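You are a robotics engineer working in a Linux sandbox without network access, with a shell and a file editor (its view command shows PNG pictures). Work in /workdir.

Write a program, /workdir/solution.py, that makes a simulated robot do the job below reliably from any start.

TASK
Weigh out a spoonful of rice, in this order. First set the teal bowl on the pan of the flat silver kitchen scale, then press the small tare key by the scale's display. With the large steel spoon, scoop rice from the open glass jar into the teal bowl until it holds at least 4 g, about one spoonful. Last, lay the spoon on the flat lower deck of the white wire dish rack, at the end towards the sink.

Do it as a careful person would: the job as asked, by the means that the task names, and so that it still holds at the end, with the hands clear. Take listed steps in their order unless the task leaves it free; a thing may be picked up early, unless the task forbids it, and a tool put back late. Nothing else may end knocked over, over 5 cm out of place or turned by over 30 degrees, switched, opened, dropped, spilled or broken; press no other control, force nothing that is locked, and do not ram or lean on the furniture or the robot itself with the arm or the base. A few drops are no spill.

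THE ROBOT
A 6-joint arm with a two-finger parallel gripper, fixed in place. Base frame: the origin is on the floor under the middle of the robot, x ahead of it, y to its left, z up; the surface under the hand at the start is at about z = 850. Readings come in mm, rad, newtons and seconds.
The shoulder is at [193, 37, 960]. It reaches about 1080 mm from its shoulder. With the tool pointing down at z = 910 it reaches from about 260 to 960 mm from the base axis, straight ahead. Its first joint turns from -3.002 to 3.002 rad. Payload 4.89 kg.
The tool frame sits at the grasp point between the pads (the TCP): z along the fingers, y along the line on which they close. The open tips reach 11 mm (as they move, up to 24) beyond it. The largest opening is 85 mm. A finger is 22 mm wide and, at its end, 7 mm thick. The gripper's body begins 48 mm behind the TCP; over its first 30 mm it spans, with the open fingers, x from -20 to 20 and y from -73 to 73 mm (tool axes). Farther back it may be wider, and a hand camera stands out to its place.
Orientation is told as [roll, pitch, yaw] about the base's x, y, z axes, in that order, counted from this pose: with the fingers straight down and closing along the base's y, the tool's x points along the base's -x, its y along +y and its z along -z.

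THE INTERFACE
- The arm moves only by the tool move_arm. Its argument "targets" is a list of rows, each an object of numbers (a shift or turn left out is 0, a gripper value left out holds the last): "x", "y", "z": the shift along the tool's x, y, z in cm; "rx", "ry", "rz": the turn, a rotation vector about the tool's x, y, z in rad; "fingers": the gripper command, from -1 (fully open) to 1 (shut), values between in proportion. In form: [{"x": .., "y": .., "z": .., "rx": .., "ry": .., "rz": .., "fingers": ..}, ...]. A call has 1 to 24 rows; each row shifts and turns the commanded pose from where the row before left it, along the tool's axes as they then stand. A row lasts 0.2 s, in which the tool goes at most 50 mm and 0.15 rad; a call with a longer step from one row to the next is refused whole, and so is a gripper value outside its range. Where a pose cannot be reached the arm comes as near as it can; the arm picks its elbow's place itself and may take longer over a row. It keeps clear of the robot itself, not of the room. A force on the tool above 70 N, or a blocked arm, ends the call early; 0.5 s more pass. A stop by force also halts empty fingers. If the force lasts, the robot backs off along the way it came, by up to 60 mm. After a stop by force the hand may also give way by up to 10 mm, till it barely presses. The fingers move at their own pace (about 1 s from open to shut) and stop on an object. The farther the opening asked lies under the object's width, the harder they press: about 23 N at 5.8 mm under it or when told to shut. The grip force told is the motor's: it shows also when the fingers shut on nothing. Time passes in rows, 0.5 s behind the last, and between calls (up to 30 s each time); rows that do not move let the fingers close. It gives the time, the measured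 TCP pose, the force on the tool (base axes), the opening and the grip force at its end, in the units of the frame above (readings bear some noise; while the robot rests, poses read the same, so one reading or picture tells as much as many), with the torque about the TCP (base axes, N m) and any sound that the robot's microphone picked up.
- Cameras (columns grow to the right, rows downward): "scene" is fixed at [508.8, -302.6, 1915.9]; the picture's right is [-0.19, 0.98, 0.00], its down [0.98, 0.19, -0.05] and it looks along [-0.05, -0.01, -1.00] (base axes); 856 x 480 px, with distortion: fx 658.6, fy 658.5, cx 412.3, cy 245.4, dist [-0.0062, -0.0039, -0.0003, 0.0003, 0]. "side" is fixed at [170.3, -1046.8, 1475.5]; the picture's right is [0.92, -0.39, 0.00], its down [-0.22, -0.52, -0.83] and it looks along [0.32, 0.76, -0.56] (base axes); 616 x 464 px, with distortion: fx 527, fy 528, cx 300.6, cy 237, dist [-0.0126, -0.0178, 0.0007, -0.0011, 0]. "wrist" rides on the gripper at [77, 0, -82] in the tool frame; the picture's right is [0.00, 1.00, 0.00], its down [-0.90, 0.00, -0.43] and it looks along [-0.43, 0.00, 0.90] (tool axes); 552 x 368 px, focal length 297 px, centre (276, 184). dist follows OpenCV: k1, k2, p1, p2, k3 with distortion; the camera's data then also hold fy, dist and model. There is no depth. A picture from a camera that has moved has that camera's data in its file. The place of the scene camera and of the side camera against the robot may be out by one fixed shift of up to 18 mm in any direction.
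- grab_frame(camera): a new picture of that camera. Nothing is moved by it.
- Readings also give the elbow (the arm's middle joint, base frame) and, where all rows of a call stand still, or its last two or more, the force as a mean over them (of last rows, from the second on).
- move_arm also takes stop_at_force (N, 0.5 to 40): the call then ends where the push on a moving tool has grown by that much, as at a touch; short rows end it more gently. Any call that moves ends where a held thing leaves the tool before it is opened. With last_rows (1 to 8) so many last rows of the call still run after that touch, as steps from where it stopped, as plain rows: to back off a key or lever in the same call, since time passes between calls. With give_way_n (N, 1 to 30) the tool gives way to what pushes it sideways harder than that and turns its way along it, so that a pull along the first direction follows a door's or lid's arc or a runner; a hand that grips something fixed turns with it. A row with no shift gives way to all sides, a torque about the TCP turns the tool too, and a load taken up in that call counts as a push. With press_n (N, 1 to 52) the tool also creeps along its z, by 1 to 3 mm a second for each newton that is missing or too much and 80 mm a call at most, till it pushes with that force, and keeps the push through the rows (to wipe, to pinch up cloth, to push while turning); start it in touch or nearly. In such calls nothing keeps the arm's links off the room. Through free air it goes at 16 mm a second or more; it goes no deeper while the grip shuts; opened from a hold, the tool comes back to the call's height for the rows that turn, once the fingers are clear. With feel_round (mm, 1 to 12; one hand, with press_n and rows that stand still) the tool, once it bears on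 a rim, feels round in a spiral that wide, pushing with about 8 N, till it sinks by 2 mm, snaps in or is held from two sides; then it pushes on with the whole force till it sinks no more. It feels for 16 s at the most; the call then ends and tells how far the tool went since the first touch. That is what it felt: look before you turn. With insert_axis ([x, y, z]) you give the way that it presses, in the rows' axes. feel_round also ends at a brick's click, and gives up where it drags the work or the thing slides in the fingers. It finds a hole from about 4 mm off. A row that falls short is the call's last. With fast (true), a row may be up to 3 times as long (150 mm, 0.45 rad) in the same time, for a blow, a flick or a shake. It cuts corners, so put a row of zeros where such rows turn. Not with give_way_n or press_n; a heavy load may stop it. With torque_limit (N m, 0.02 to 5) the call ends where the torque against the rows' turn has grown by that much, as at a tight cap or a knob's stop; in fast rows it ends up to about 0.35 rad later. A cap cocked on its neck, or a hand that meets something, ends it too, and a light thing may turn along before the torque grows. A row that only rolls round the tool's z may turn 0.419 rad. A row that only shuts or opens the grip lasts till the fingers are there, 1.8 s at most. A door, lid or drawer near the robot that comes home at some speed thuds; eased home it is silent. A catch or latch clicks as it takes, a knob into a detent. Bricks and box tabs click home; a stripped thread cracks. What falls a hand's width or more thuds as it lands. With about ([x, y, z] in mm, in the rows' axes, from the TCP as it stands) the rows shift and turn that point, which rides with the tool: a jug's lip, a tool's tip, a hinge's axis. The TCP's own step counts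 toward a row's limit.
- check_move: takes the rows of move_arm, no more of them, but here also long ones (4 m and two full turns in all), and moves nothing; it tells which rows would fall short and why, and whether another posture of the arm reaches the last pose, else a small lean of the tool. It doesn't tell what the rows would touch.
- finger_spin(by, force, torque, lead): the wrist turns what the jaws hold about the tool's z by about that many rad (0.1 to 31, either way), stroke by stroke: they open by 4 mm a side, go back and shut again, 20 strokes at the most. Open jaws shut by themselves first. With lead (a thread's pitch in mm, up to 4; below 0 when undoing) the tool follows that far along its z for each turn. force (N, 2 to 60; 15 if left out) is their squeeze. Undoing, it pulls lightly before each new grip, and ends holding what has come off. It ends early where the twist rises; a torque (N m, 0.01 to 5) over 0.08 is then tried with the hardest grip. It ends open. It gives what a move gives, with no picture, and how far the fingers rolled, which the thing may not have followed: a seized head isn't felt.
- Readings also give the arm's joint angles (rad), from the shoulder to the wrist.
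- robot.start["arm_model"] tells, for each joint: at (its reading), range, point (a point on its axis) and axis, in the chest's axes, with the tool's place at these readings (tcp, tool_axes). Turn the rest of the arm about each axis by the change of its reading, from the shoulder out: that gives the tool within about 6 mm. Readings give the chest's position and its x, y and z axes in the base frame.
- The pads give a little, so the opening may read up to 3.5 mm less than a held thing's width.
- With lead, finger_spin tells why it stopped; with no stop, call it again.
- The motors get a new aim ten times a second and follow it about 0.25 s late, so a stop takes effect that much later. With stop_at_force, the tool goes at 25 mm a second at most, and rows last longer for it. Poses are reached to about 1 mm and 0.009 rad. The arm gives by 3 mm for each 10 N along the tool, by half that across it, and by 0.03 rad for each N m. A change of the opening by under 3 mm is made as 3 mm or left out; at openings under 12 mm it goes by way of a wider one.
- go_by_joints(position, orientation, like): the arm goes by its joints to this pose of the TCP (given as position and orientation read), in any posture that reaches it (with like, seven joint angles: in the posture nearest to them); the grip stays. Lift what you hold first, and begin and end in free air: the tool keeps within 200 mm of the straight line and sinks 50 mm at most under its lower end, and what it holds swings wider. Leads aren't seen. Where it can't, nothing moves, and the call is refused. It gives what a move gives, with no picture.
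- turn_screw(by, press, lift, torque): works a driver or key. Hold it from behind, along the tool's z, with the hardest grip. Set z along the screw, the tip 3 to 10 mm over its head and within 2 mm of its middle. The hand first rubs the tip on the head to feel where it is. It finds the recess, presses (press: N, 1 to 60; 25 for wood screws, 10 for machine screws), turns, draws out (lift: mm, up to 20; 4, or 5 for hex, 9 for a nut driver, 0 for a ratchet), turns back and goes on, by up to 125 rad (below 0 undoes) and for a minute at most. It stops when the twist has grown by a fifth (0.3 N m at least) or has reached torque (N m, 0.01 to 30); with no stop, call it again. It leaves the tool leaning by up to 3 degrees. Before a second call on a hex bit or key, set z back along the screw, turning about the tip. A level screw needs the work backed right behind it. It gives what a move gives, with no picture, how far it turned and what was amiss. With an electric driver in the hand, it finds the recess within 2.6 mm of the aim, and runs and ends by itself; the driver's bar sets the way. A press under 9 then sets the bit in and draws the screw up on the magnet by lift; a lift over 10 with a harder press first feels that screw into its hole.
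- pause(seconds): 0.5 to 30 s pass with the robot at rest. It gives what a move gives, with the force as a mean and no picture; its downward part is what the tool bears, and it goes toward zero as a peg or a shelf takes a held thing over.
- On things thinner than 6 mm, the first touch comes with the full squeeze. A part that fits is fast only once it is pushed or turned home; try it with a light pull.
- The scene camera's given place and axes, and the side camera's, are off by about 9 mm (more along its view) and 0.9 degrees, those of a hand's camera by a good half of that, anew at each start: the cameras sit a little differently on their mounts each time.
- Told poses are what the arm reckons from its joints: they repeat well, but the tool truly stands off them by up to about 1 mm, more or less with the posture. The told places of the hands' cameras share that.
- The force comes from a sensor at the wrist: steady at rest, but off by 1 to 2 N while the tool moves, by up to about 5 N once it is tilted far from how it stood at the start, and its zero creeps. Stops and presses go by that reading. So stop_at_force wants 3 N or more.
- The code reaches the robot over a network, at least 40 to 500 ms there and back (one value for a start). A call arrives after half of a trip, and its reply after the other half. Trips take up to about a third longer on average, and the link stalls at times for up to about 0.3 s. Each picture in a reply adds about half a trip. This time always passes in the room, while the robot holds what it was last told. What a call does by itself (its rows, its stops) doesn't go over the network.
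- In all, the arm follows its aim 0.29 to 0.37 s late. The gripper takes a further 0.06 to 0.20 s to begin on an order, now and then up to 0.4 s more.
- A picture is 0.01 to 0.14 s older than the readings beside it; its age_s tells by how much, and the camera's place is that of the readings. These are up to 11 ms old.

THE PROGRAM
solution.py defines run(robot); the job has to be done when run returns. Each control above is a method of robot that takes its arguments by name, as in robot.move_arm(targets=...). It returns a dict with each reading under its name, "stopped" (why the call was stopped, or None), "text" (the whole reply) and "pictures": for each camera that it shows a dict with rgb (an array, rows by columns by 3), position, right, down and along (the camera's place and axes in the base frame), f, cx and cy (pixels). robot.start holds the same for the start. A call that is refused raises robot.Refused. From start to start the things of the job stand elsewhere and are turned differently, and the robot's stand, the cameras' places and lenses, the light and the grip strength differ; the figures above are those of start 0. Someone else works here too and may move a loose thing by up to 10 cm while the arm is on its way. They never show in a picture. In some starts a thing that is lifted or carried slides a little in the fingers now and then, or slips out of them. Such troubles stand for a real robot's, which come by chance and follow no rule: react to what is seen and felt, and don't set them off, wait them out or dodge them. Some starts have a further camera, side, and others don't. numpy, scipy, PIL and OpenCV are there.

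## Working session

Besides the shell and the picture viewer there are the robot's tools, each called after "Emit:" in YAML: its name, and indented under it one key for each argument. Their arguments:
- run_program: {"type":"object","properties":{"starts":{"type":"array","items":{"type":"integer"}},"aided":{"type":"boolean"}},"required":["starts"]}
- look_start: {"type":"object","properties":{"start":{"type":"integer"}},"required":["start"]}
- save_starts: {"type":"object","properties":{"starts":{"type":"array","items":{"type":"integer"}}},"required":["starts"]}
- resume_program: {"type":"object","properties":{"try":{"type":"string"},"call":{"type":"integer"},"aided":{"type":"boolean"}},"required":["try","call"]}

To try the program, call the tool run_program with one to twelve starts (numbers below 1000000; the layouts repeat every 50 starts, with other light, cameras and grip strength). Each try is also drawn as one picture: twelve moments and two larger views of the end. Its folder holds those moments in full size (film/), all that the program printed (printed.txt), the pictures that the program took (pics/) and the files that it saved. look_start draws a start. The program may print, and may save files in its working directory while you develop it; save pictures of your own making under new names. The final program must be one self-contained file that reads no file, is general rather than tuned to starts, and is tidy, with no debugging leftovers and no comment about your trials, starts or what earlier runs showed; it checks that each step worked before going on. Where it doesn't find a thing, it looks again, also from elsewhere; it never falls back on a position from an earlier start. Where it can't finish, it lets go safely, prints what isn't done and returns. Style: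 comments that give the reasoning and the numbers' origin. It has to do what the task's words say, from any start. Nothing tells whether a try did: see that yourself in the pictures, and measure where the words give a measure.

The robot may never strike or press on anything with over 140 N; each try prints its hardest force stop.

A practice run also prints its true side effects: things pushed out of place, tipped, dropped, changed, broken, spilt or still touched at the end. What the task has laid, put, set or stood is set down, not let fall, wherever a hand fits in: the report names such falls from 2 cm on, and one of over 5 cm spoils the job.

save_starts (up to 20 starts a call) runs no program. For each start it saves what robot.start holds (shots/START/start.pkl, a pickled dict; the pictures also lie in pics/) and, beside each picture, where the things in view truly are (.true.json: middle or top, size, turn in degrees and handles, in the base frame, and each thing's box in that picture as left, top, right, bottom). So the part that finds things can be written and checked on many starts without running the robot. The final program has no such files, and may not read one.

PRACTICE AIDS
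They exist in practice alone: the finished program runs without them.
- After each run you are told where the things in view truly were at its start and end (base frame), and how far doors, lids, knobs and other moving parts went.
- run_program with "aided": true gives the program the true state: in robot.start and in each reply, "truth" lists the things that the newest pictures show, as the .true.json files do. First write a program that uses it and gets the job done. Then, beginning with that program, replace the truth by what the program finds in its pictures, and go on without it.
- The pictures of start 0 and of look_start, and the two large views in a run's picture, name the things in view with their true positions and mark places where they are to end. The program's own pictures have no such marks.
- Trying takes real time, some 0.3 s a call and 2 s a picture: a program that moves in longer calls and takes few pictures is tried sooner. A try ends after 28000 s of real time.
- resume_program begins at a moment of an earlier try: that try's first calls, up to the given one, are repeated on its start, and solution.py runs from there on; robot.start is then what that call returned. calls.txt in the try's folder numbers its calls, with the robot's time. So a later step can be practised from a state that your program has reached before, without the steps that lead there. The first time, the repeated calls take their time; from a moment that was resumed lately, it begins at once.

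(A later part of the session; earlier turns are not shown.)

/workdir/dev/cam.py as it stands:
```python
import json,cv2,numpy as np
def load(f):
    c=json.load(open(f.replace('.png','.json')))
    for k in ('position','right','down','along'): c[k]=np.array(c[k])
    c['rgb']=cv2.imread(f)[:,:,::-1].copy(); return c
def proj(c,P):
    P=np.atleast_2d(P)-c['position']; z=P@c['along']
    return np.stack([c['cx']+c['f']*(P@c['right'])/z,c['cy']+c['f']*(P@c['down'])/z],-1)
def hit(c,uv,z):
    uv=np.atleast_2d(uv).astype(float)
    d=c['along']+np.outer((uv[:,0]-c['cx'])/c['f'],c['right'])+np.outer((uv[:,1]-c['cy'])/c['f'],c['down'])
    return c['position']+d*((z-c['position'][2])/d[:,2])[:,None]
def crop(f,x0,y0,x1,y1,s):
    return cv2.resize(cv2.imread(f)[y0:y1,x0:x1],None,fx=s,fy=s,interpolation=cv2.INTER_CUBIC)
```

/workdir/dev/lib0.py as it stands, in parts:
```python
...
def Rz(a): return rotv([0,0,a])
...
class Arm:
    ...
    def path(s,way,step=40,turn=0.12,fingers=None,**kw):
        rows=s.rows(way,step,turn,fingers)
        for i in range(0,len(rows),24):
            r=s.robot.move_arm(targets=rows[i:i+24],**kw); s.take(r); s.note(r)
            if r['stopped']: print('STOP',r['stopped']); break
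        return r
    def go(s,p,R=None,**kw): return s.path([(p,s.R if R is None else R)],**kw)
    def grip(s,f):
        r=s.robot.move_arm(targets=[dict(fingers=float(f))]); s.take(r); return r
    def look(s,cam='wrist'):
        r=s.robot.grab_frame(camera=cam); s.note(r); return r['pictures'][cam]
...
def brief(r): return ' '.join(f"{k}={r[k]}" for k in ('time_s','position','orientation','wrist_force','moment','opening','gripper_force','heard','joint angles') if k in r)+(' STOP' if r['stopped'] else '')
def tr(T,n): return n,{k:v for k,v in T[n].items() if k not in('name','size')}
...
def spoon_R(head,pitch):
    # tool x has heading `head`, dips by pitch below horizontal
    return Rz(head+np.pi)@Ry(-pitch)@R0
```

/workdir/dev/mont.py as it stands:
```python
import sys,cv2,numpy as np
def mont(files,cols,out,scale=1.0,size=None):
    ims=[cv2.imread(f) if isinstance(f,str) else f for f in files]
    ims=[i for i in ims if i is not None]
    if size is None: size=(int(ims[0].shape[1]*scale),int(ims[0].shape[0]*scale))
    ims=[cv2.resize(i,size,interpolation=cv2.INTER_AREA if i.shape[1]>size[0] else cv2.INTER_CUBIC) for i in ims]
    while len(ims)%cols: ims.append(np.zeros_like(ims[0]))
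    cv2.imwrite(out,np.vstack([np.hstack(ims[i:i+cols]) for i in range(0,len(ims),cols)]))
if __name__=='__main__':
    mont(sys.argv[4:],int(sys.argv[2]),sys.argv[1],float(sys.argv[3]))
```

View /workdir/dev/m1.png

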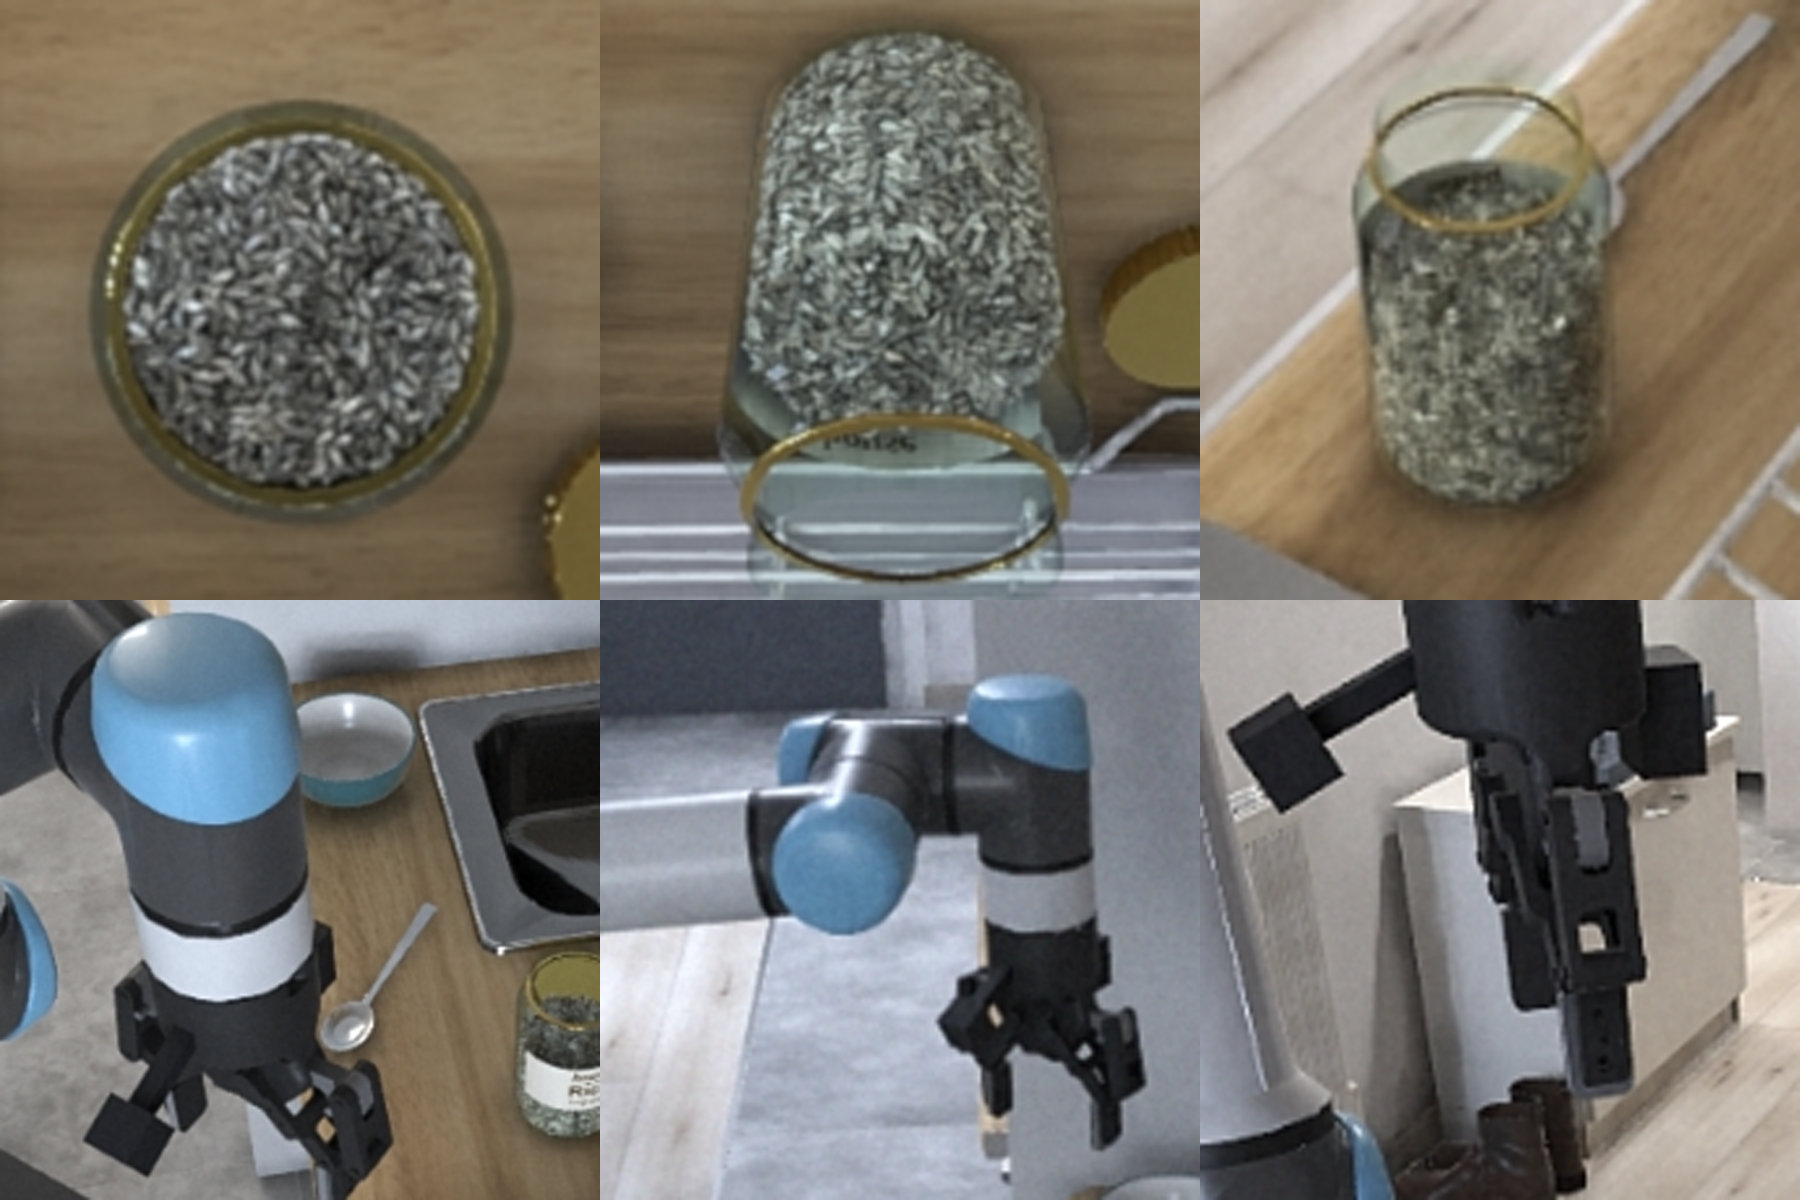

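```bash
cd /workdir; python3 - <<'E'
import sys; sys.path.insert(0,'dev')
from cam import *
c=load('runs/002_start0/pics/009_wrist.png'); J=np.array([458,-431])
for name,uv in [('rice',[[223.5,164],[319,161]]),('ring',[[222.6,214],[321,214]]),('ringfb',[[272,189],[272,239]])]:
    for z in range(930,1001,10):
        P=hit(c,uv,z); print(name,z,np.round(P.mean(0)[:2]-J,1),np.round(np.linalg.norm(P[0]-P[1]),1))
E
cat > solution.py <<'E'
import sys,os
sys.path.insert(0,'/workdir/dev')
from lib0 import *
def run(robot):
    a=Arm(robot); T=a.truth
    a.look('scene'); a.look('side')
    al=0.9
    sp=np.array(T['spoon']['centre']); head=np.radians(T['spoon']['yaw']); d=Rz(head)@[1,0,0]
    R=spoon_R(head,-al)
    corner=np.array([-11,0,24.2])
    g=sp-d*78; g[2]=850
    p=g-R@corner
    a.go(p+Z*8,R)
    r=a.go(p-Z*6,R,step=1.5,stop_at_force=4); p=a.p.copy()
    r=a.go(p+Z*0.3,R)
    r=a.grip(1); print(brief(r))
    tip=R.T@(sp+d*94.5+Z*2-a.p); print('tip',tip)
    a.go(p+Z*60,R,step=10); a.look()
    a.go(p+Z*190,R)
    a.go(a.p,spoon_R(head,0))
    jar=np.array(T['rice jar']['centre']); jar[2]=0; pan=np.array(T['kitchen scale pan']['top'])
    e=pan-jar; e[2]=0; e/=np.linalg.norm(e); h2=np.arctan2(e[1],e[0])
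    def pose(x,z,th,o=jar):
        R=spoon_R(h2,np.radians(th)-al); return o+e*x+Z*z-R@tip,R
    a.go(a.p+Z*90)
    hh=(h2-head+np.pi)%(2*np.pi)-np.pi; print(hh, a.r['joint angles'])
    if hh>0: hh-=2*np.pi
    # go round the way the wrist allows
    j6=a.r['joint angles'][6]
    if j6-hh>3.0: hh+=2*np.pi
    a.path([(a.p,spoon_R(head+hh*k/4,0)) for k in (1,2,3,4)])
    r=a.go(*pose(-5,1015,70)); print(brief(r)); a.look(); a.look('side'); print(tr(T,'spoon'))
    for x,z,th in [(-5,975,70),(-5,960,70),(-5,950,70),(-3,940,70),(0,930,70),(3,920,70),(20,925,60),(34,935,47),(34,950,38),(32,965,29),(30,980,18),(29,995,5),(29,1020,0)]:
        r=a.go(*pose(x,z,th),step=4,turn=0.04); r=robot.pause(seconds=0.5); print(x,z,th,r['wrist_force'],r['moment'],r.get('heard')); a.look();  print('   ',tr(T,'spoon'),tr(T,'rice jar'))
    a.look('side')
E
```

```text
rice 930 [-4.4 -4. ] 88.2
rice 940 [-13.5   3.7] 83.2
rice 950 [-22.5  11.4] 78.2
rice 960 [-31.5  19.1] 73.2
rice 970 [-40.5  26.8] 68.3
rice 980 [-49.5  34.5] 63.3
rice 990 [-58.6  42.2] 58.3
rice 1000 [-67.6  49.9] 53.3
ring 930 [ 68.3 -63.1] 115.9
ring 940 [ 55.2 -52. ] 109.3
ring 950 [ 42. -41.] 102.7
ring 960 [ 28.9 -30. ] 96.2
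ring 970 [ 15.8 -18.9] 89.6
ring 980 [ 2.6 -7.9] 83.1
ring 990 [-10.5   3.1] 76.5
ring 1000 [-23.6  14.2] 70.0
ringfb 930 [ 74.7 -67.9] 118.4
ringfb 940 [ 61.2 -56.5] 111.7
ringfb 950 [ 47.7 -45.2] 105.0
ringfb 960 [ 34.2 -33.9] 98.3
ringfb 970 [ 20.7 -22.6] 91.6
ringfb 980 [  7.2 -11.3] 84.9
ringfb 990 [-6.3 -0. ] 78.2
ringfb 1000 [-19.8  11.3] 71.5
```

Emit:
resume_program:
  try: "runs/005_start0"
  call: 140
  aided: true

```text
start 0: the program ran to its end; ended at 199 s after 55 calls; force stops 1, the hardest at 70 N; side effects: spoon is still touched; spoon doesn't lie flat; something was spilt; picture: runs/006_start0/film.png
truly, at the start (base frame, mm): bowl middle [608.0, -102.0, 880.0], turned -50.0 degrees; kitchen scale pan top [317.0, -572.0, 868.0], turned -129.0 degrees; kitchen scale tare button middle [202.0, -549.0, 869.0], slid to -0.0 (shut 0.0, open 2.0); spoon middle [417.0, -266.0, 853.0], turned 67.0 degrees; rice jar middle [458.0, -431.0, 924.0], turned 37.0 degrees; dish rack top [703.0, -566.0, 901.0], turned -129.0 degrees; kitchen scale middle [303.0, -561.0, 859.0], turned -129.0 degrees
truly, at the end (base frame, mm): bowl middle [317.0, -572.0, 898.0], turned -48.0 degrees; kitchen scale pan top [317.0, -572.0, 868.0], turned -129.0 degrees; kitchen scale tare button middle [202.0, -549.0, 869.0], slid to -0.0 (shut 0.0, open 2.0); spoon middle [516.0, -379.0, 1019.0], turned -136.0 degrees; rice jar middle [463.0, -431.0, 924.0], turned 32.0 degrees; dish rack top [703.0, -566.0, 901.0], turned -129.0 degrees; lid middle [584.0, -390.0, 858.0], turned 141.0 degrees; dish rack middle [663.0, -663.0, 988.0], turned -129.0 degrees; drip tray middle [663.0, -663.0, 869.0], turned -129.0 degrees; cutlery cup middle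 [799.0, -629.0, 948.0], turned -129.0 degrees; kitchen scale middle [303.0, -561.0, 859.0], turned -129.0 degrees; tap spout middle [978.0, -294.0, 902.0], turned to 0.0 degrees (shut -28.0, open 28.0)
truly, parts that move: kitchen scale tare button slides from 0 (shut) to 2 (open) mm: -0 at the start, -0 to -0 on the way, -0 at the end; hob power key slides from 0 (shut) to 2 (open) mm: -0 at the start, -0 to -0 on the way, -0 at the end; right sink cupboard door turns from 0 (shut) to 100 (open) degrees: 0 at the start, 0 to 0 on the way, 0 at the end; back ring key slides from 0 (shut) to 2 (open) mm: -0 at the start, -0 to -0 on the way, -0 at the end; tap spout turns from -28 (shut) to 28 (open) degrees: 0 at the start, 0 to 0 on the way, 0 at the end
[938.0, 1118.0]}) ('rice jar', {'centre': [464.0, -430.0, 924.0], 'yaw': 34.0, 'tilt': 0, 'foot_top_z': [850.0, 998.0]})
0 930 70 [0.7, 0.3, 0.2] [-0.1, 0.13, -0.01] None
    ('spoon', {'centre': [488.0, -406.0, 1019.0], 'yaw': -136.0, 'tilt': 70, 'foot_top_z': [929.0, 1108.0]}) ('rice jar', {'centre': [464.0, -430.0, 924.0], 'yaw': 34.0, 'tilt': 0, 'foot_top_z': [850.0, 998.0]})
3 920 70 [0.7, 0.1, 0.1] [-0.13, 0.17, 0.03] None
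    ('spoon', {'centre': [486.0, -407.0, 1009.0], 'yaw': -137.0, 'tilt': 69, 'foot_top_z': [919.0, 1099.0]}) ('rice jar', {'centre': [464.0, -430.0, 924.0], 'yaw': 34.0, 'tilt': 0, 'foot_top_z': [850.0, 998.0]})
20 925 60 [0.3, 0.3, -0.4] [-0.07, 0.02, -0.02] None
    ('spoon', {'centre': [484.0, -410.0, 1007.0], 'yaw': -136.0, 'tilt': 59, 'foot_top_z': [924.0, 1090.0]}) ('rice jar', {'centre': [464.0, -430.0, 924.0], 'yaw': 34.0, 'tilt': 0, 'foot_top_z': [850.0, 998.0]})
34 935 47 [-0.7, 0.3, -0.1] [-0.06, -0.1, -0.01] None
    ('spoon', {'centre': [487.0, -408.0, 1004.0], 'yaw': -136.0, 'tilt': 46, 'foot_top_z': [933.0, 1074.0]}) ('rice jar', {'centre': [464.0, -430.0, 924.0], 'yaw': 34.0, 'tilt': 0, 'foot_top_z': [850.0, 998.0]})
34 950 38 [-0.9, -0.3, -1.0] [0.06, -0.16, 0.0] None
    ('spoon', {'centre': [493.0, -403.0, 1009.0], 'yaw': -136.0, 'tilt': 36, 'foot_top_z': [951.0, 1067.0]}) ('rice jar', {'centre': [464.0, -430.0, 924.0], 'yaw': 34.0, 'tilt': 0, 'foot_top_z': [850.0, 998.0]})
32 965 29 [-0.7, -0.5, -1.4] [0.1, -0.15, 0.01] None
    ('spoon', {'centre': [500.0, -394.0, 1012.0], 'yaw': -136.0, 'tilt': 27, 'foot_top_z': [967.0, 1057.0]}) ('rice jar', {'centre': [464.0, -430.0, 924.0], 'yaw': 34.0, 'tilt': 0, 'foot_top_z': [850.0, 998.0]})
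30 980 18 [1.6, 2.0, 5.8] [0.04, -0.05, -0.04] None
    ('spoon', {'centre': [510.0, -386.0, 1009.0], 'yaw': -136.0, 'tilt': 22, 'foot_top_z': [971.0, 1047.0]}) ('rice jar', {'centre': [468.0, -426.0, 926.0], 'yaw': 33.0, 'tilt': 5, 'foot_top_z': [849.0, 1004.0]})
29 995 5 [3.3, 2.0, 5.7] [-0.2, 0.16, 0.03] None
    ('spoon', {'centre': [519.0, -377.0, 1006.0], 'yaw': -136.0, 'tilt': 17, 'foot_top_z': [975.0, 1037.0]}) ('rice jar', {'centre': [473.0, -421.0, 928.0], 'yaw': 32.0, 'tilt': 10, 'foot_top_z': [847.0, 1010.0]})
29 1020 0 [0.0, -0.8, -3.3] [-0.06, 0.19, -0.08] None
    ('spoon', {'centre': [516.0, -379.0, 1019.0], 'yaw': -136.0, 'tilt': 11, 'foot_top_z': [998.0, 1041.0]}) ('rice jar', {'centre': [463.0, -431.0, 924.0], 'yaw': 32.0, 'tilt': 0, 'foot_top_z': [850.0, 998.0]})
```

```bash
cd /workdir; cut -c1-260 runs/006_start0/printed.txt | head -16;  python3 dev/mont.py dev/m3.png 4 0.85 $(ls runs/006_start0/pics/*.png | tail -n 17 | grep -v scene | tail -n 16); tail -60 runs/006_start0/calls.txt | tr '\n' ';'
```

```text
STOP stopped in row 8: the force on the tool changed by as much as was asked; the commanded pose now lies on the row's line, as far along as the tool got
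time_s=148.0 position=[380.9, -346.9, 873.7] orientation=[0.007, 0.892, -1.964] wrist_force=[2.2, 0.2, 0.9] moment=[-0.07, 0.21, 0.21] opening=12.0 gripper_force=23.0 joint angles=[-1.363, 0.449, 0.0, 1.799, 1.456, 1.107, 0.408]
tip [ 1.00054065e+02 -8.18901956e-02  1.56167124e+02]
2.740320905995169 [-1.112, -0.093, 0.0, 1.632, 1.541, 1.569, 0.86]
time_s=161.7 position=[499.7, -393.9, 1194.1] orientation=[0.007, -0.316, 0.768] wrist_force=[-0.2, 0.2, -0.6] moment=[-0.07, -0.03, -0.05] opening=12.0 gripper_force=23.0 joint angles=[-1.086, 0.211, 0.0, 1.211, 1.323, 1.269, -1.869]
('spoon', {'centre': [491.0, -402.0, 1103.0], 'yaw': -137.0, 'tilt': 69, 'foot_top_z': [1014.0, 1193.0]})
-5 975 70 [0.4, -0.1, 0.3] [-0.06, 0.1, 0.0] None
    ('spoon', {'centre': [493.0, -403.0, 1064.0], 'yaw': -137.0, 'tilt': 70, 'foot_top_z': [974.0, 1154.0]}) ('rice jar', {'centre': [464.0, -430.0, 924.0], 'yaw': 34.0, 'tilt': 0, 'foot_top_z': [850.0, 998.0]})
-5 960 70 [0.8, -0.1, 0.0] [-0.04, 0.12, 0.01] None
    ('spoon', {'centre': [492.0, -403.0, 1049.0], 'yaw': -136.0, 'tilt': 70, 'foot_top_z': [959.0, 1138.0]}) ('rice jar', {'centre': [464.0, -430.0, 924.0], 'yaw': 34.0, 'tilt': 0, 'foot_top_z': [850.0, 998.0]})
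-5 950 70 [0.4, -0.1, -0.4] [-0.05, 0.06, 0.01] None
    ('spoon', {'centre': [492.0, -402.0, 1039.0], 'yaw': -137.0, 'tilt': 70, 'foot_top_z': [949.0, 1129.0]}) ('rice jar', {'centre': [464.0, -430.0, 924.0], 'yaw': 34.0, 'tilt': 0, 'foot_top_z': [850.0, 998.0]})
-3 940 70 [0.7, 0.0, 0.0] [-0.05, 0.11, 0.02] None
    ('spoon', {'centre': [491.0, -403.0, 1028.0], 'yaw': -137.0, 'tilt': 70, 'foot_top_z': [938.0, 1118.0]}) ('rice jar', {'centre': [464.0, -430.0, 924.0], 'yaw': 34.0, 'tilt': 0, 'foot_top_z': [850.0, 998.0]})
0 930 70 [0.7, 0.3, 0.2] [-0.1, 0.13, -0.01] None
    ('spoon', {'centre': [488.0, -406.0, 1019.0], 'yaw': -136.0, 'tilt': 70, 'foot_top_z': [929.0, 1108.0]}) ('rice jar', {'centre': [464.0, -430.0, 924.0], 'yaw': 34.0, 'tilt': 0, 'foot_top_z': [850.0, 998.0]})
136 139.1 s grab_frame;137 139.9 s move_arm;138 141.1 s move_arm;139 142.4 s move_arm;140 142.4 s grab_frame;141 142.5 s grab_frame;142 142.6 s grab_frame;143 143.5 s move_arm;144 145.7 s move_arm;145 146.6 s move_arm;146 148.0 s move_arm;147 149.8 s move_arm;148 149.9 s grab_frame;149 151.3 s move_arm;150 153.6 s move_arm;151 154.8 s move_arm;152 160.2 s move_arm;153 161.7 s move_arm;154 161.7 s grab_frame;155 161.8 s grab_frame;156 164.5 s move_arm;157 165.6 s pause;158 165.6 s grab_frame;159 167.1 s move_arm;160 168.1 s pause;161 168.2 s grab_frame;162 169.4 s move_arm;163 170.5 s pause;164 170.6 s grab_frame;165 171.8 s move_arm;166 172.9 s pause;167 172.9 s grab_frame;168 174.2 s move_arm;169 175.3 s pause;170 175.3 s grab_frame;171 176.6 s move_arm;172 177.7 s pause;173 177.7 s grab_frame;174 179.4 s move_arm;175 180.4 s pause;176 180.5 s grab_frame;177 182.6 s move_arm;178 183.6 s pause;179 183.7 s grab_frame;180 185.6 s move_arm;181 186.6 s pause;182 186.7 s grab_frame;183 188.6 s move_arm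;184 189.6 s pause;185 189.7 s grab_frame;186 191.8 s move_arm;187 192.8 s pause;188 192.9 s grab_frame;189 195.2 s move_arm;190 196.2 s pause;191 196.3 s grab_frame;192 197.5 s move_arm;193 198.6 s pause;194 198.7 s grab_frame;195 198.7 s grab_frame;
```

View /workdir/dev/m3.png

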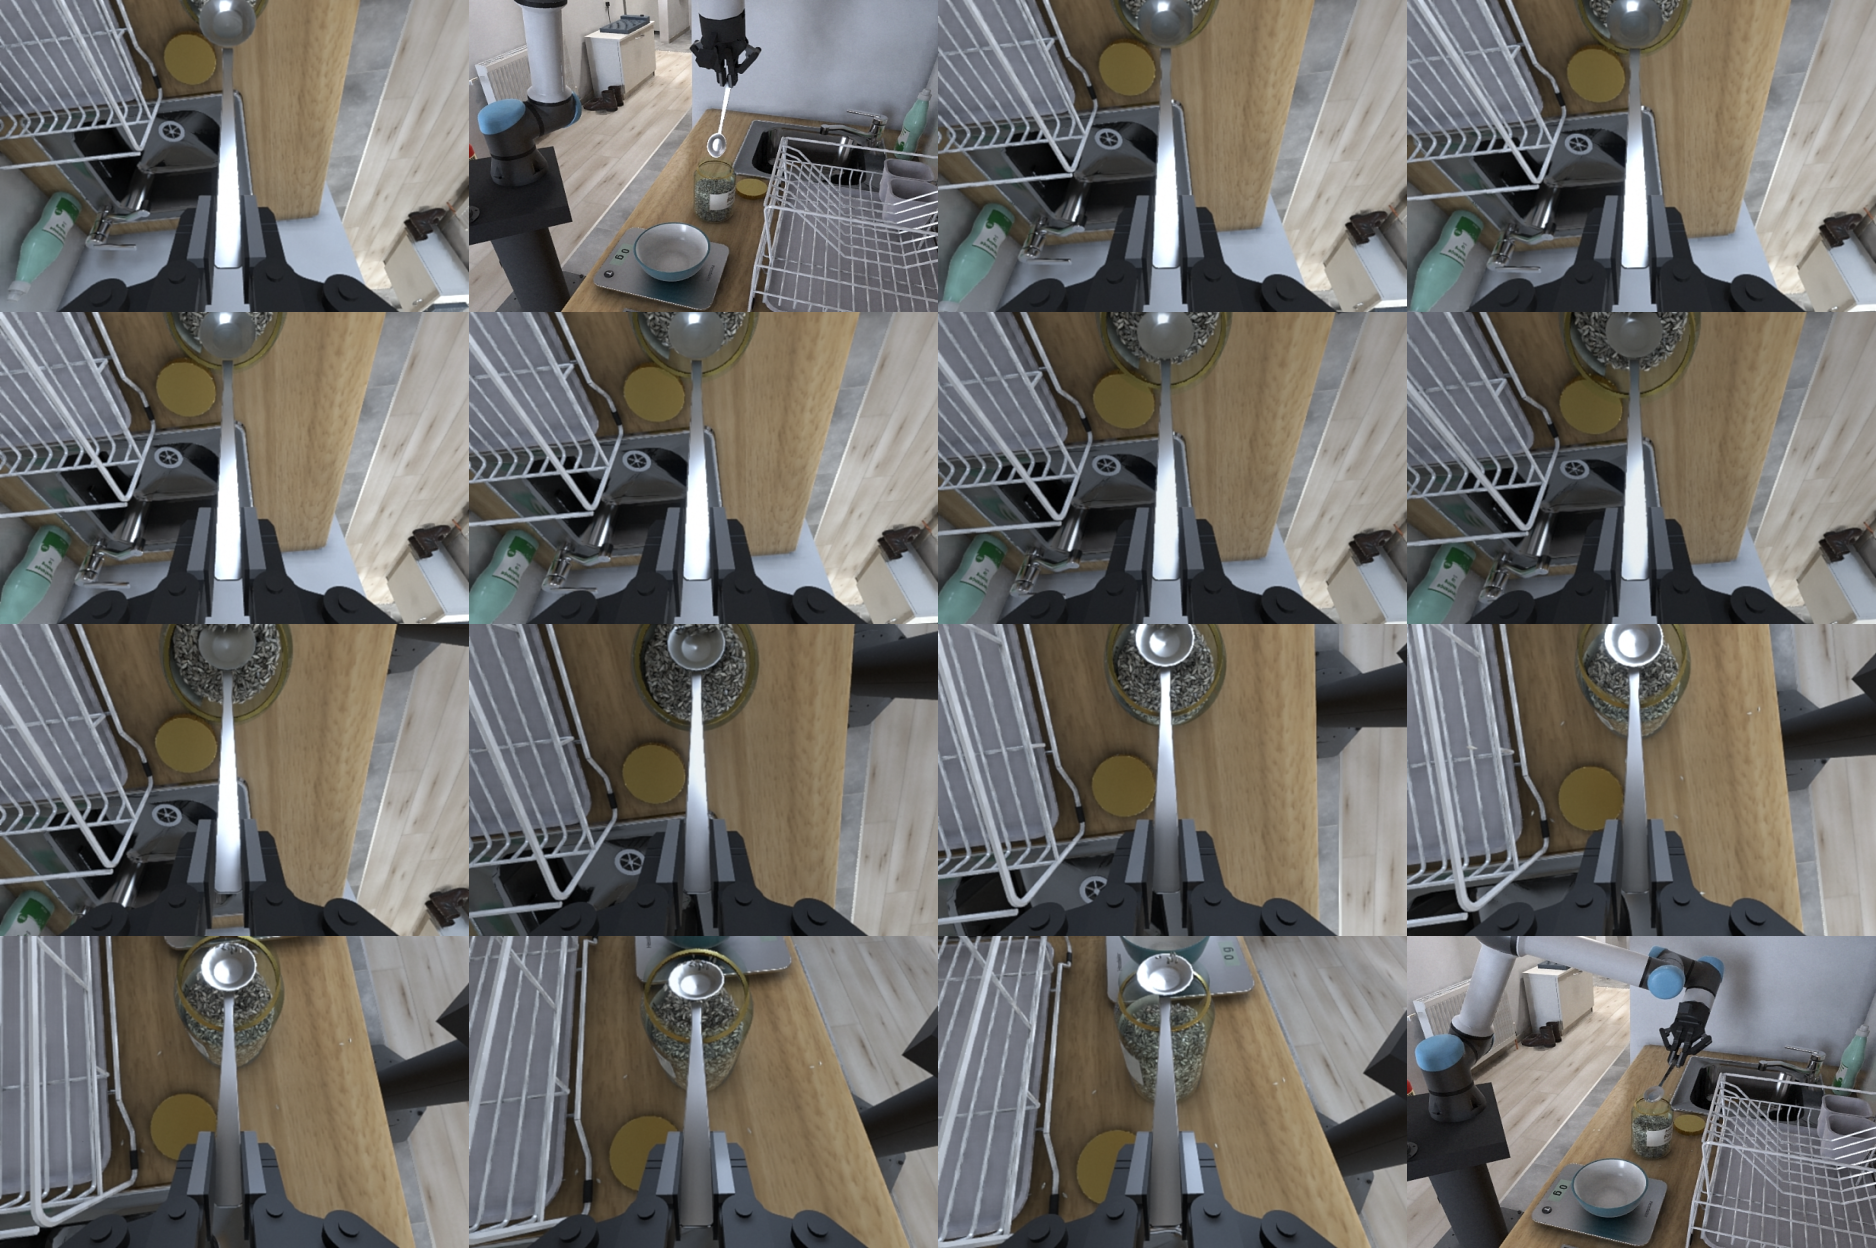

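```bash
cd /workdir; ls runs/006_start0/pics/*.png | tail -n 18 | tr '\n' ' '; python3 - <<'E'
import sys,glob; sys.path.insert(0,'dev')
from cam import *; from mont import mont
fs=sorted(glob.glob('runs/006_start0/pics/*wrist.png'))[-9:]
mont([crop(f,200,0,340,110,4) for f in fs],3,'dev/m1.png')
mont([cv2.imread(f) for f in fs[3:7]],2,'dev/m2.png',1.7)
E
```

```text
runs/006_start0/pics/167_side.png runs/006_start0/pics/173_wrist.png runs/006_start0/pics/181_wrist.png runs/006_start0/pics/182_side.png runs/006_start0/pics/185_wrist.png runs/006_start0/pics/188_wrist.png runs/006_start0/pics/192_wrist.png runs/006_start0/pics/195_wrist.png runs/006_start0/pics/198_wrist.png runs/006_start0/pics/201_wrist.png runs/006_start0/pics/205_wrist.png runs/006_start0/pics/208_wrist.png runs/006_start0/pics/211_wrist.png runs/006_start0/pics/215_wrist.png runs/006_start0/pics/218_wrist.png runs/006_start0/pics/221_wrist.png runs/006_start0/pics/224_wrist.png runs/006_start0/pics/225_side.png 
```

View /workdir/dev/m1.png

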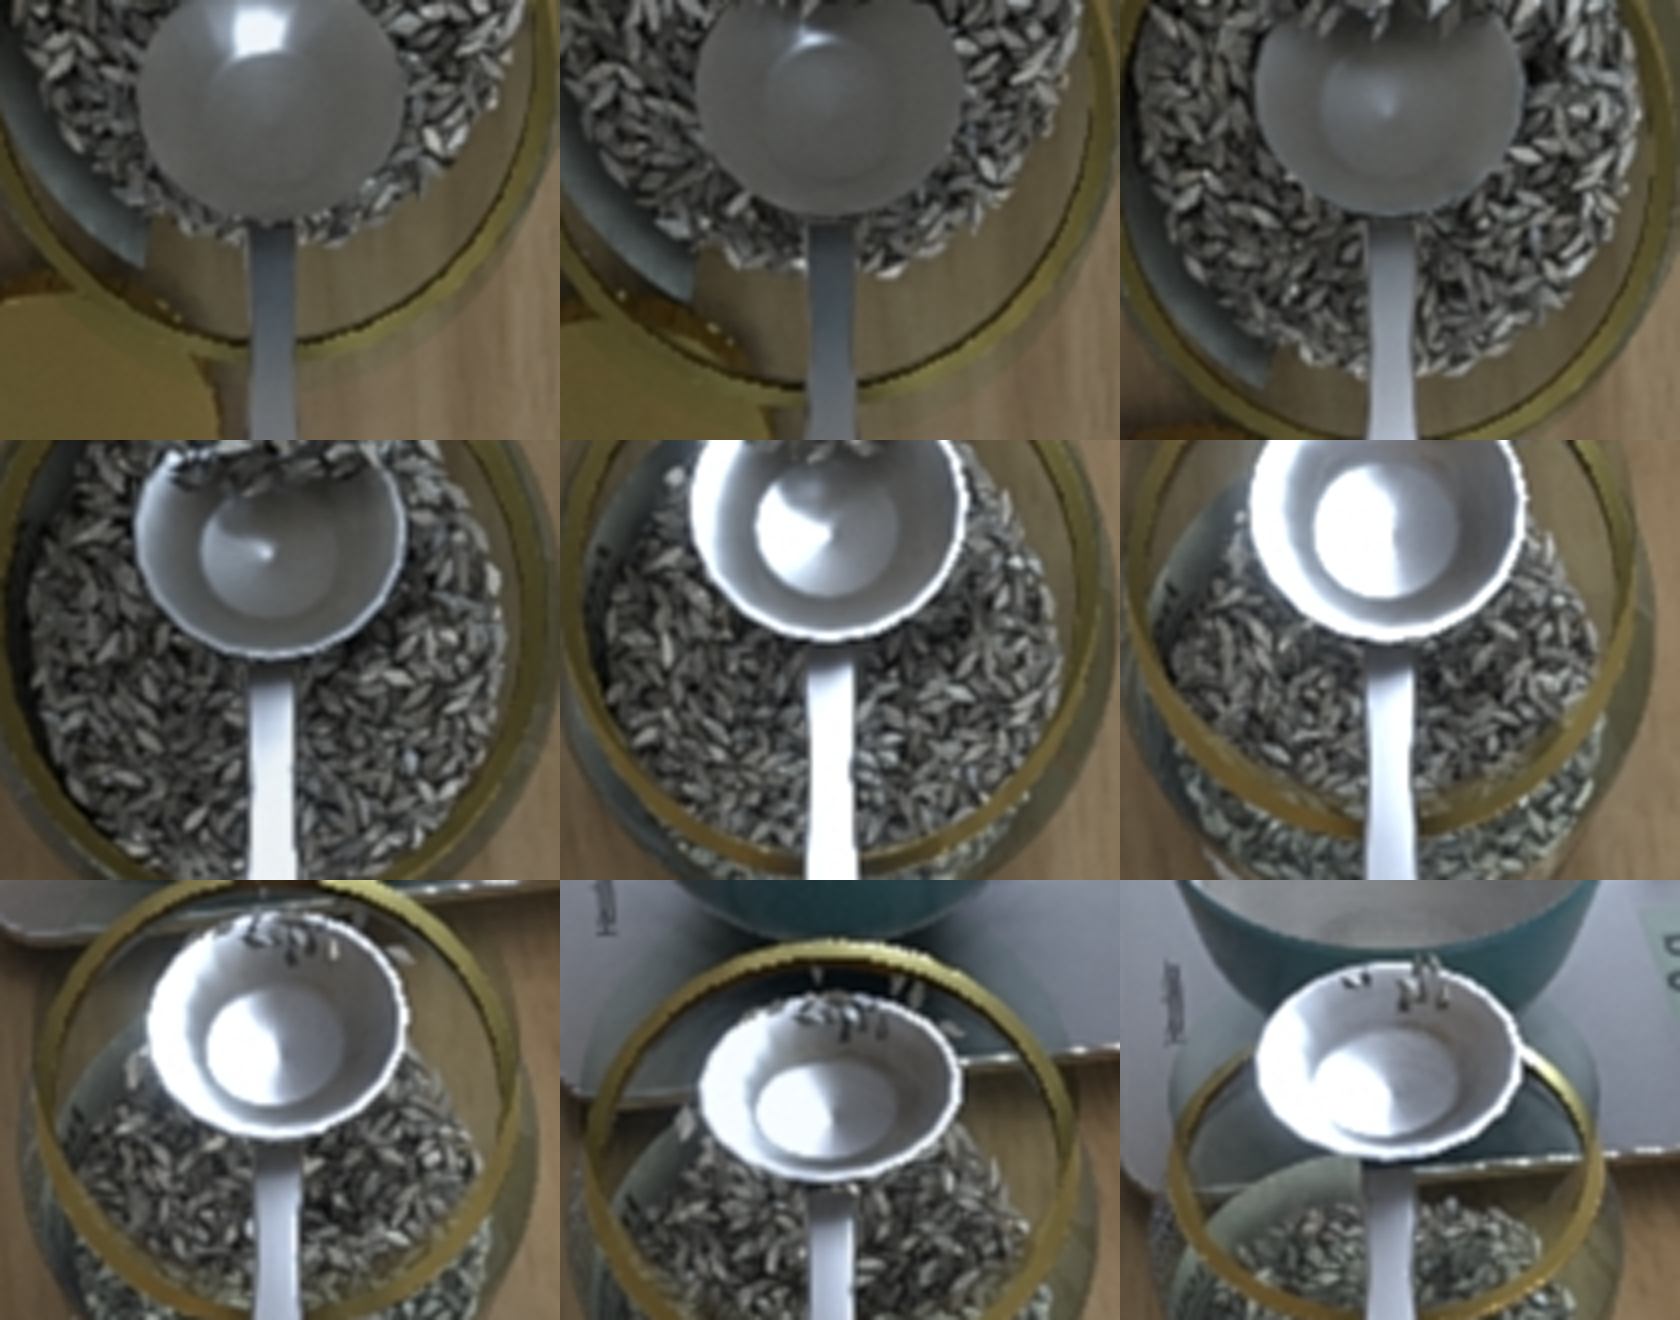

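View /workdir/dev/m2.png

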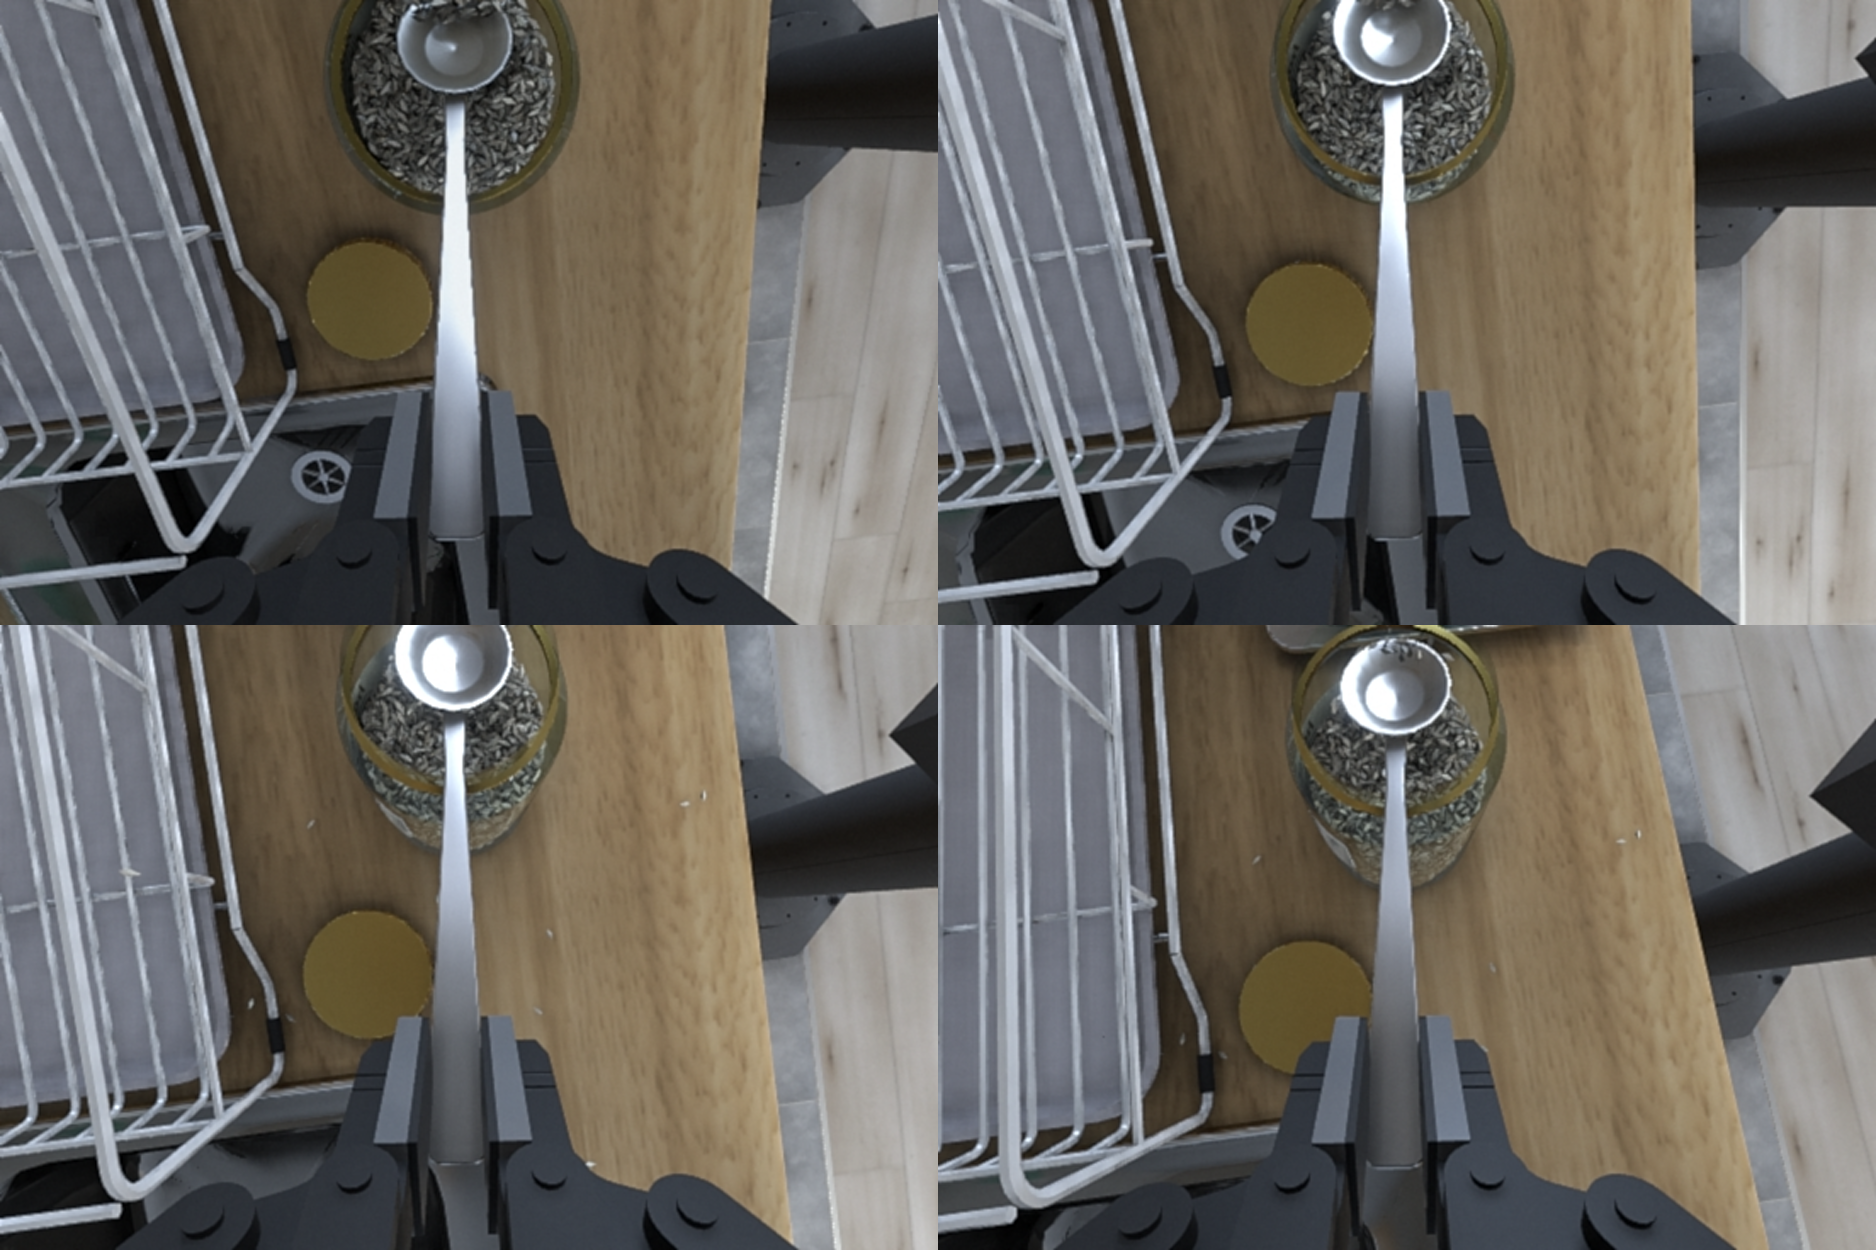

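```bash
cd /workdir; cat > solution.py <<'E'
import sys,os
sys.path.insert(0,'/workdir/dev')
from lib0 import *
def run(robot):
    a=Arm(robot); T=a.truth
    a.look('scene'); a.look('side')
    al=0.9
    sp=np.array(T['spoon']['centre']); head=np.radians(T['spoon']['yaw']); d=Rz(head)@[1,0,0]
    R=spoon_R(head,-al)
    corner=np.array([-11,0,24.2])
    g=sp-d*62; g[2]=850
    p=g-R@corner
    a.go(p+Z*8,R)
    r=a.go(p-Z*6,R,step=1.5,stop_at_force=4); p=a.p.copy()
    r=a.go(p+Z*0.3,R)
    r=a.grip(1); print(brief(r))
    tip=a.R.T@(sp+d*94.5-Z*3-a.p); print('tip',tip.tolist())
    a.go(p+Z*60,R,step=10); a.look(); print(T['spoon'],brief(a.r))
    a.go(p+Z*190,R)
    a.go(a.p,spoon_R(head,0))
    jar=np.array(T['rice jar']['centre']); jar[2]=0; pan=np.array(T['kitchen scale pan']['top'])
    e=pan-jar; e[2]=0; e/=np.linalg.norm(e); h2=np.arctan2(e[1],e[0])
    def pose(x,z,th,o=jar):
        R=spoon_R(h2,np.radians(th)-al); return o+e*x+Z*z-R@tip,R
    a.go(a.p+Z*90)
    hh=(h2-head)%(2*np.pi)
    a.path([(a.p,spoon_R(head+hh*k/4,0)) for k in (1,2,3,4)])
    r=a.go(*pose(5,1015,65)); print(brief(r)); a.look()
    print(jar,e)
E
```

```text
(no output)
```

Emit:
resume_program:
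  try: "runs/005_start0"
  call: 140
  aided: true

```text
start 0: the program ran to its end; ended at 162 s after 14 calls; force stops 0; side effects: spoon is still touched; spoon doesn't lie flat; picture: runs/007_start0/film.png
truly, at the start (base frame, mm): bowl middle [608.0, -102.0, 880.0], turned -50.0 degrees; kitchen scale pan top [317.0, -572.0, 868.0], turned -129.0 degrees; kitchen scale tare button middle [202.0, -549.0, 869.0], slid to -0.0 (shut 0.0, open 2.0); spoon middle [417.0, -266.0, 853.0], turned 67.0 degrees; rice jar middle [458.0, -431.0, 924.0], turned 37.0 degrees; dish rack top [703.0, -566.0, 901.0], turned -129.0 degrees; kitchen scale middle [303.0, -561.0, 859.0], turned -129.0 degrees
truly, at the end (base frame, mm): bowl middle [317.0, -572.0, 898.0], turned -48.0 degrees; kitchen scale pan top [317.0, -572.0, 868.0], turned -129.0 degrees; kitchen scale tare button middle [202.0, -549.0, 869.0], slid to -0.0 (shut 0.0, open 2.0); spoon middle [489.0, -405.0, 1102.0], turned -136.0 degrees; rice jar middle [465.0, -428.0, 924.0], turned 28.0 degrees; dish rack top [703.0, -566.0, 901.0], turned -129.0 degrees; lid middle [584.0, -390.0, 858.0], turned 141.0 degrees; kitchen scale middle [303.0, -561.0, 859.0], turned -129.0 degrees; dish rack middle [663.0, -663.0, 988.0], turned -129.0 degrees; drip tray middle [663.0, -663.0, 869.0], turned -129.0 degrees; cutlery cup middle [799.0, -629.0, 948.0], turned -129.0 degrees
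truly, parts that move: kitchen scale tare button slides from 0 (shut) to 2 (open) mm: -0 at the start, -0 to -0 on the way, -0 at the end; hob power key slides from 0 (shut) to 2 (open) mm: -0 at the start, -0 to -0 on the way, -0 at the end; back ring key slides from 0 (shut) to 2 (open) mm: -0 at the start, -0 to -0 on the way, -0 at the end
STOP stopped in row 8: the force on the tool changed by as much as was asked; the commanded pose now lies on the row's line, as far along as the tool got
time_s=147.8 position=[386.7, -332.6, 873.9] orientation=[0.009, 0.893, -1.964] wrist_force=[3.1, 0.7, -0.6] moment=[-0.06, 0.26, 0.23] opening=12.0 gripper_force=23.2 joint angles=[-1.347, 0.429, 0.0, 1.833, 1.473, 1.096, 0.421]
tip [87.41428272375856, 0.23658505958613088, 146.70740472310086]
{'name': 'spoon', 'centre': [417.0, -264.0, 913.0], 'size': [189.0, 39.0, 6.0], 'yaw': 67.0, 'tilt': 1, 'foot_top_z': [909.0, 917.0]} time_s=149.6 position=[387.8, -333.1, 932.5] orientation=[-0.007, 0.902, -1.976] wrist_force=[2.7, 0.3, -2.0] moment=[0.03, 0.18, 0.22] opening=12.0 gripper_force=22.6 joint angles=[-1.344, 0.356, 0.0, 1.763, 1.318, 1.096, 0.424]
time_s=161.4 position=[498.8, -395.8, 1178.3] orientation=[0.0, -0.231, 0.775] wrist_force=[-0.8, -1.0, 0.0] moment=[0.1, -0.1, -0.01] opening=12.0 gripper_force=22.3 joint angles=[-1.056, 0.202, 0.0, 1.257, 1.398, 1.349, -1.84]
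[ 465. -428.    0.] [-0.71672593 -0.69735496  0.        ]
```

```bash
cd /workdir; cat > dev/sc.py <<'E'
from lib0 import *
al=0.9; tip=np.array([87.4,0.2,146.7]); jar=np.array([465.,-428,0]); e=np.array([-0.71672593,-0.69735496,0]); h2=np.arctan2(e[1],e[0])
pan=np.array([317.,-572,0])
def pose(x,z,th,o=jar):
    R=spoon_R(h2,np.radians(th)-al); return o+e*x+Z*z-R@tip,R
def state(a):
    T={t['name']:t for t in a.r['truth']}
    s=T['spoon']; j=T['rice jar']
    q=a.p+a.R@tip; th=np.degrees(np.arcsin(-(a.R@[np.cos(al),0,np.sin(al)])[2]))
    return f"hand tip {(q-jar)@e:.1f},{q[2]:.1f},{th:.1f} | spoon x {(np.array(s['centre'])-jar)@e:.1f} z {s['centre'][2]} tilt {s['tilt']} {s['foot_top_z']} | jar {(np.array(j['centre'])-jar)@e:.1f} {j['tilt']} {j['foot_top_z']} F {np.array(a.r['wrist_force'])@e:.1f} {a.r['wrist_force'][2]}"
E
cat > solution.py <<'E'
import sys,os
sys.path.insert(0,'/workdir/dev')
from sc import *
def run(robot):
    a=Arm(robot); T=a.truth
    def step(x,z,th):
        a.go(*pose(x,z,th),step=4,turn=0.04); print(x,z,th,state(a))
    step(5,990,65); step(15,945,65)
    print('far wall at 940')
    for x in (25,30,32,34,36,38,40,42,44,25): step(x,940,65)
    for z in (955,965,972,980,988):
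        print('far wall at',z)
        for x in (22,26,28,30,32,34,36,38,22): step(x,z,60)
    a.look()
    print('near rim')
    step(22,970,50)
    for x in (6,2,0,-2,-4,-6,-8,-10,-12,-14): step(x,970,50)
    a.look()
E
```

```text
(no output)
```

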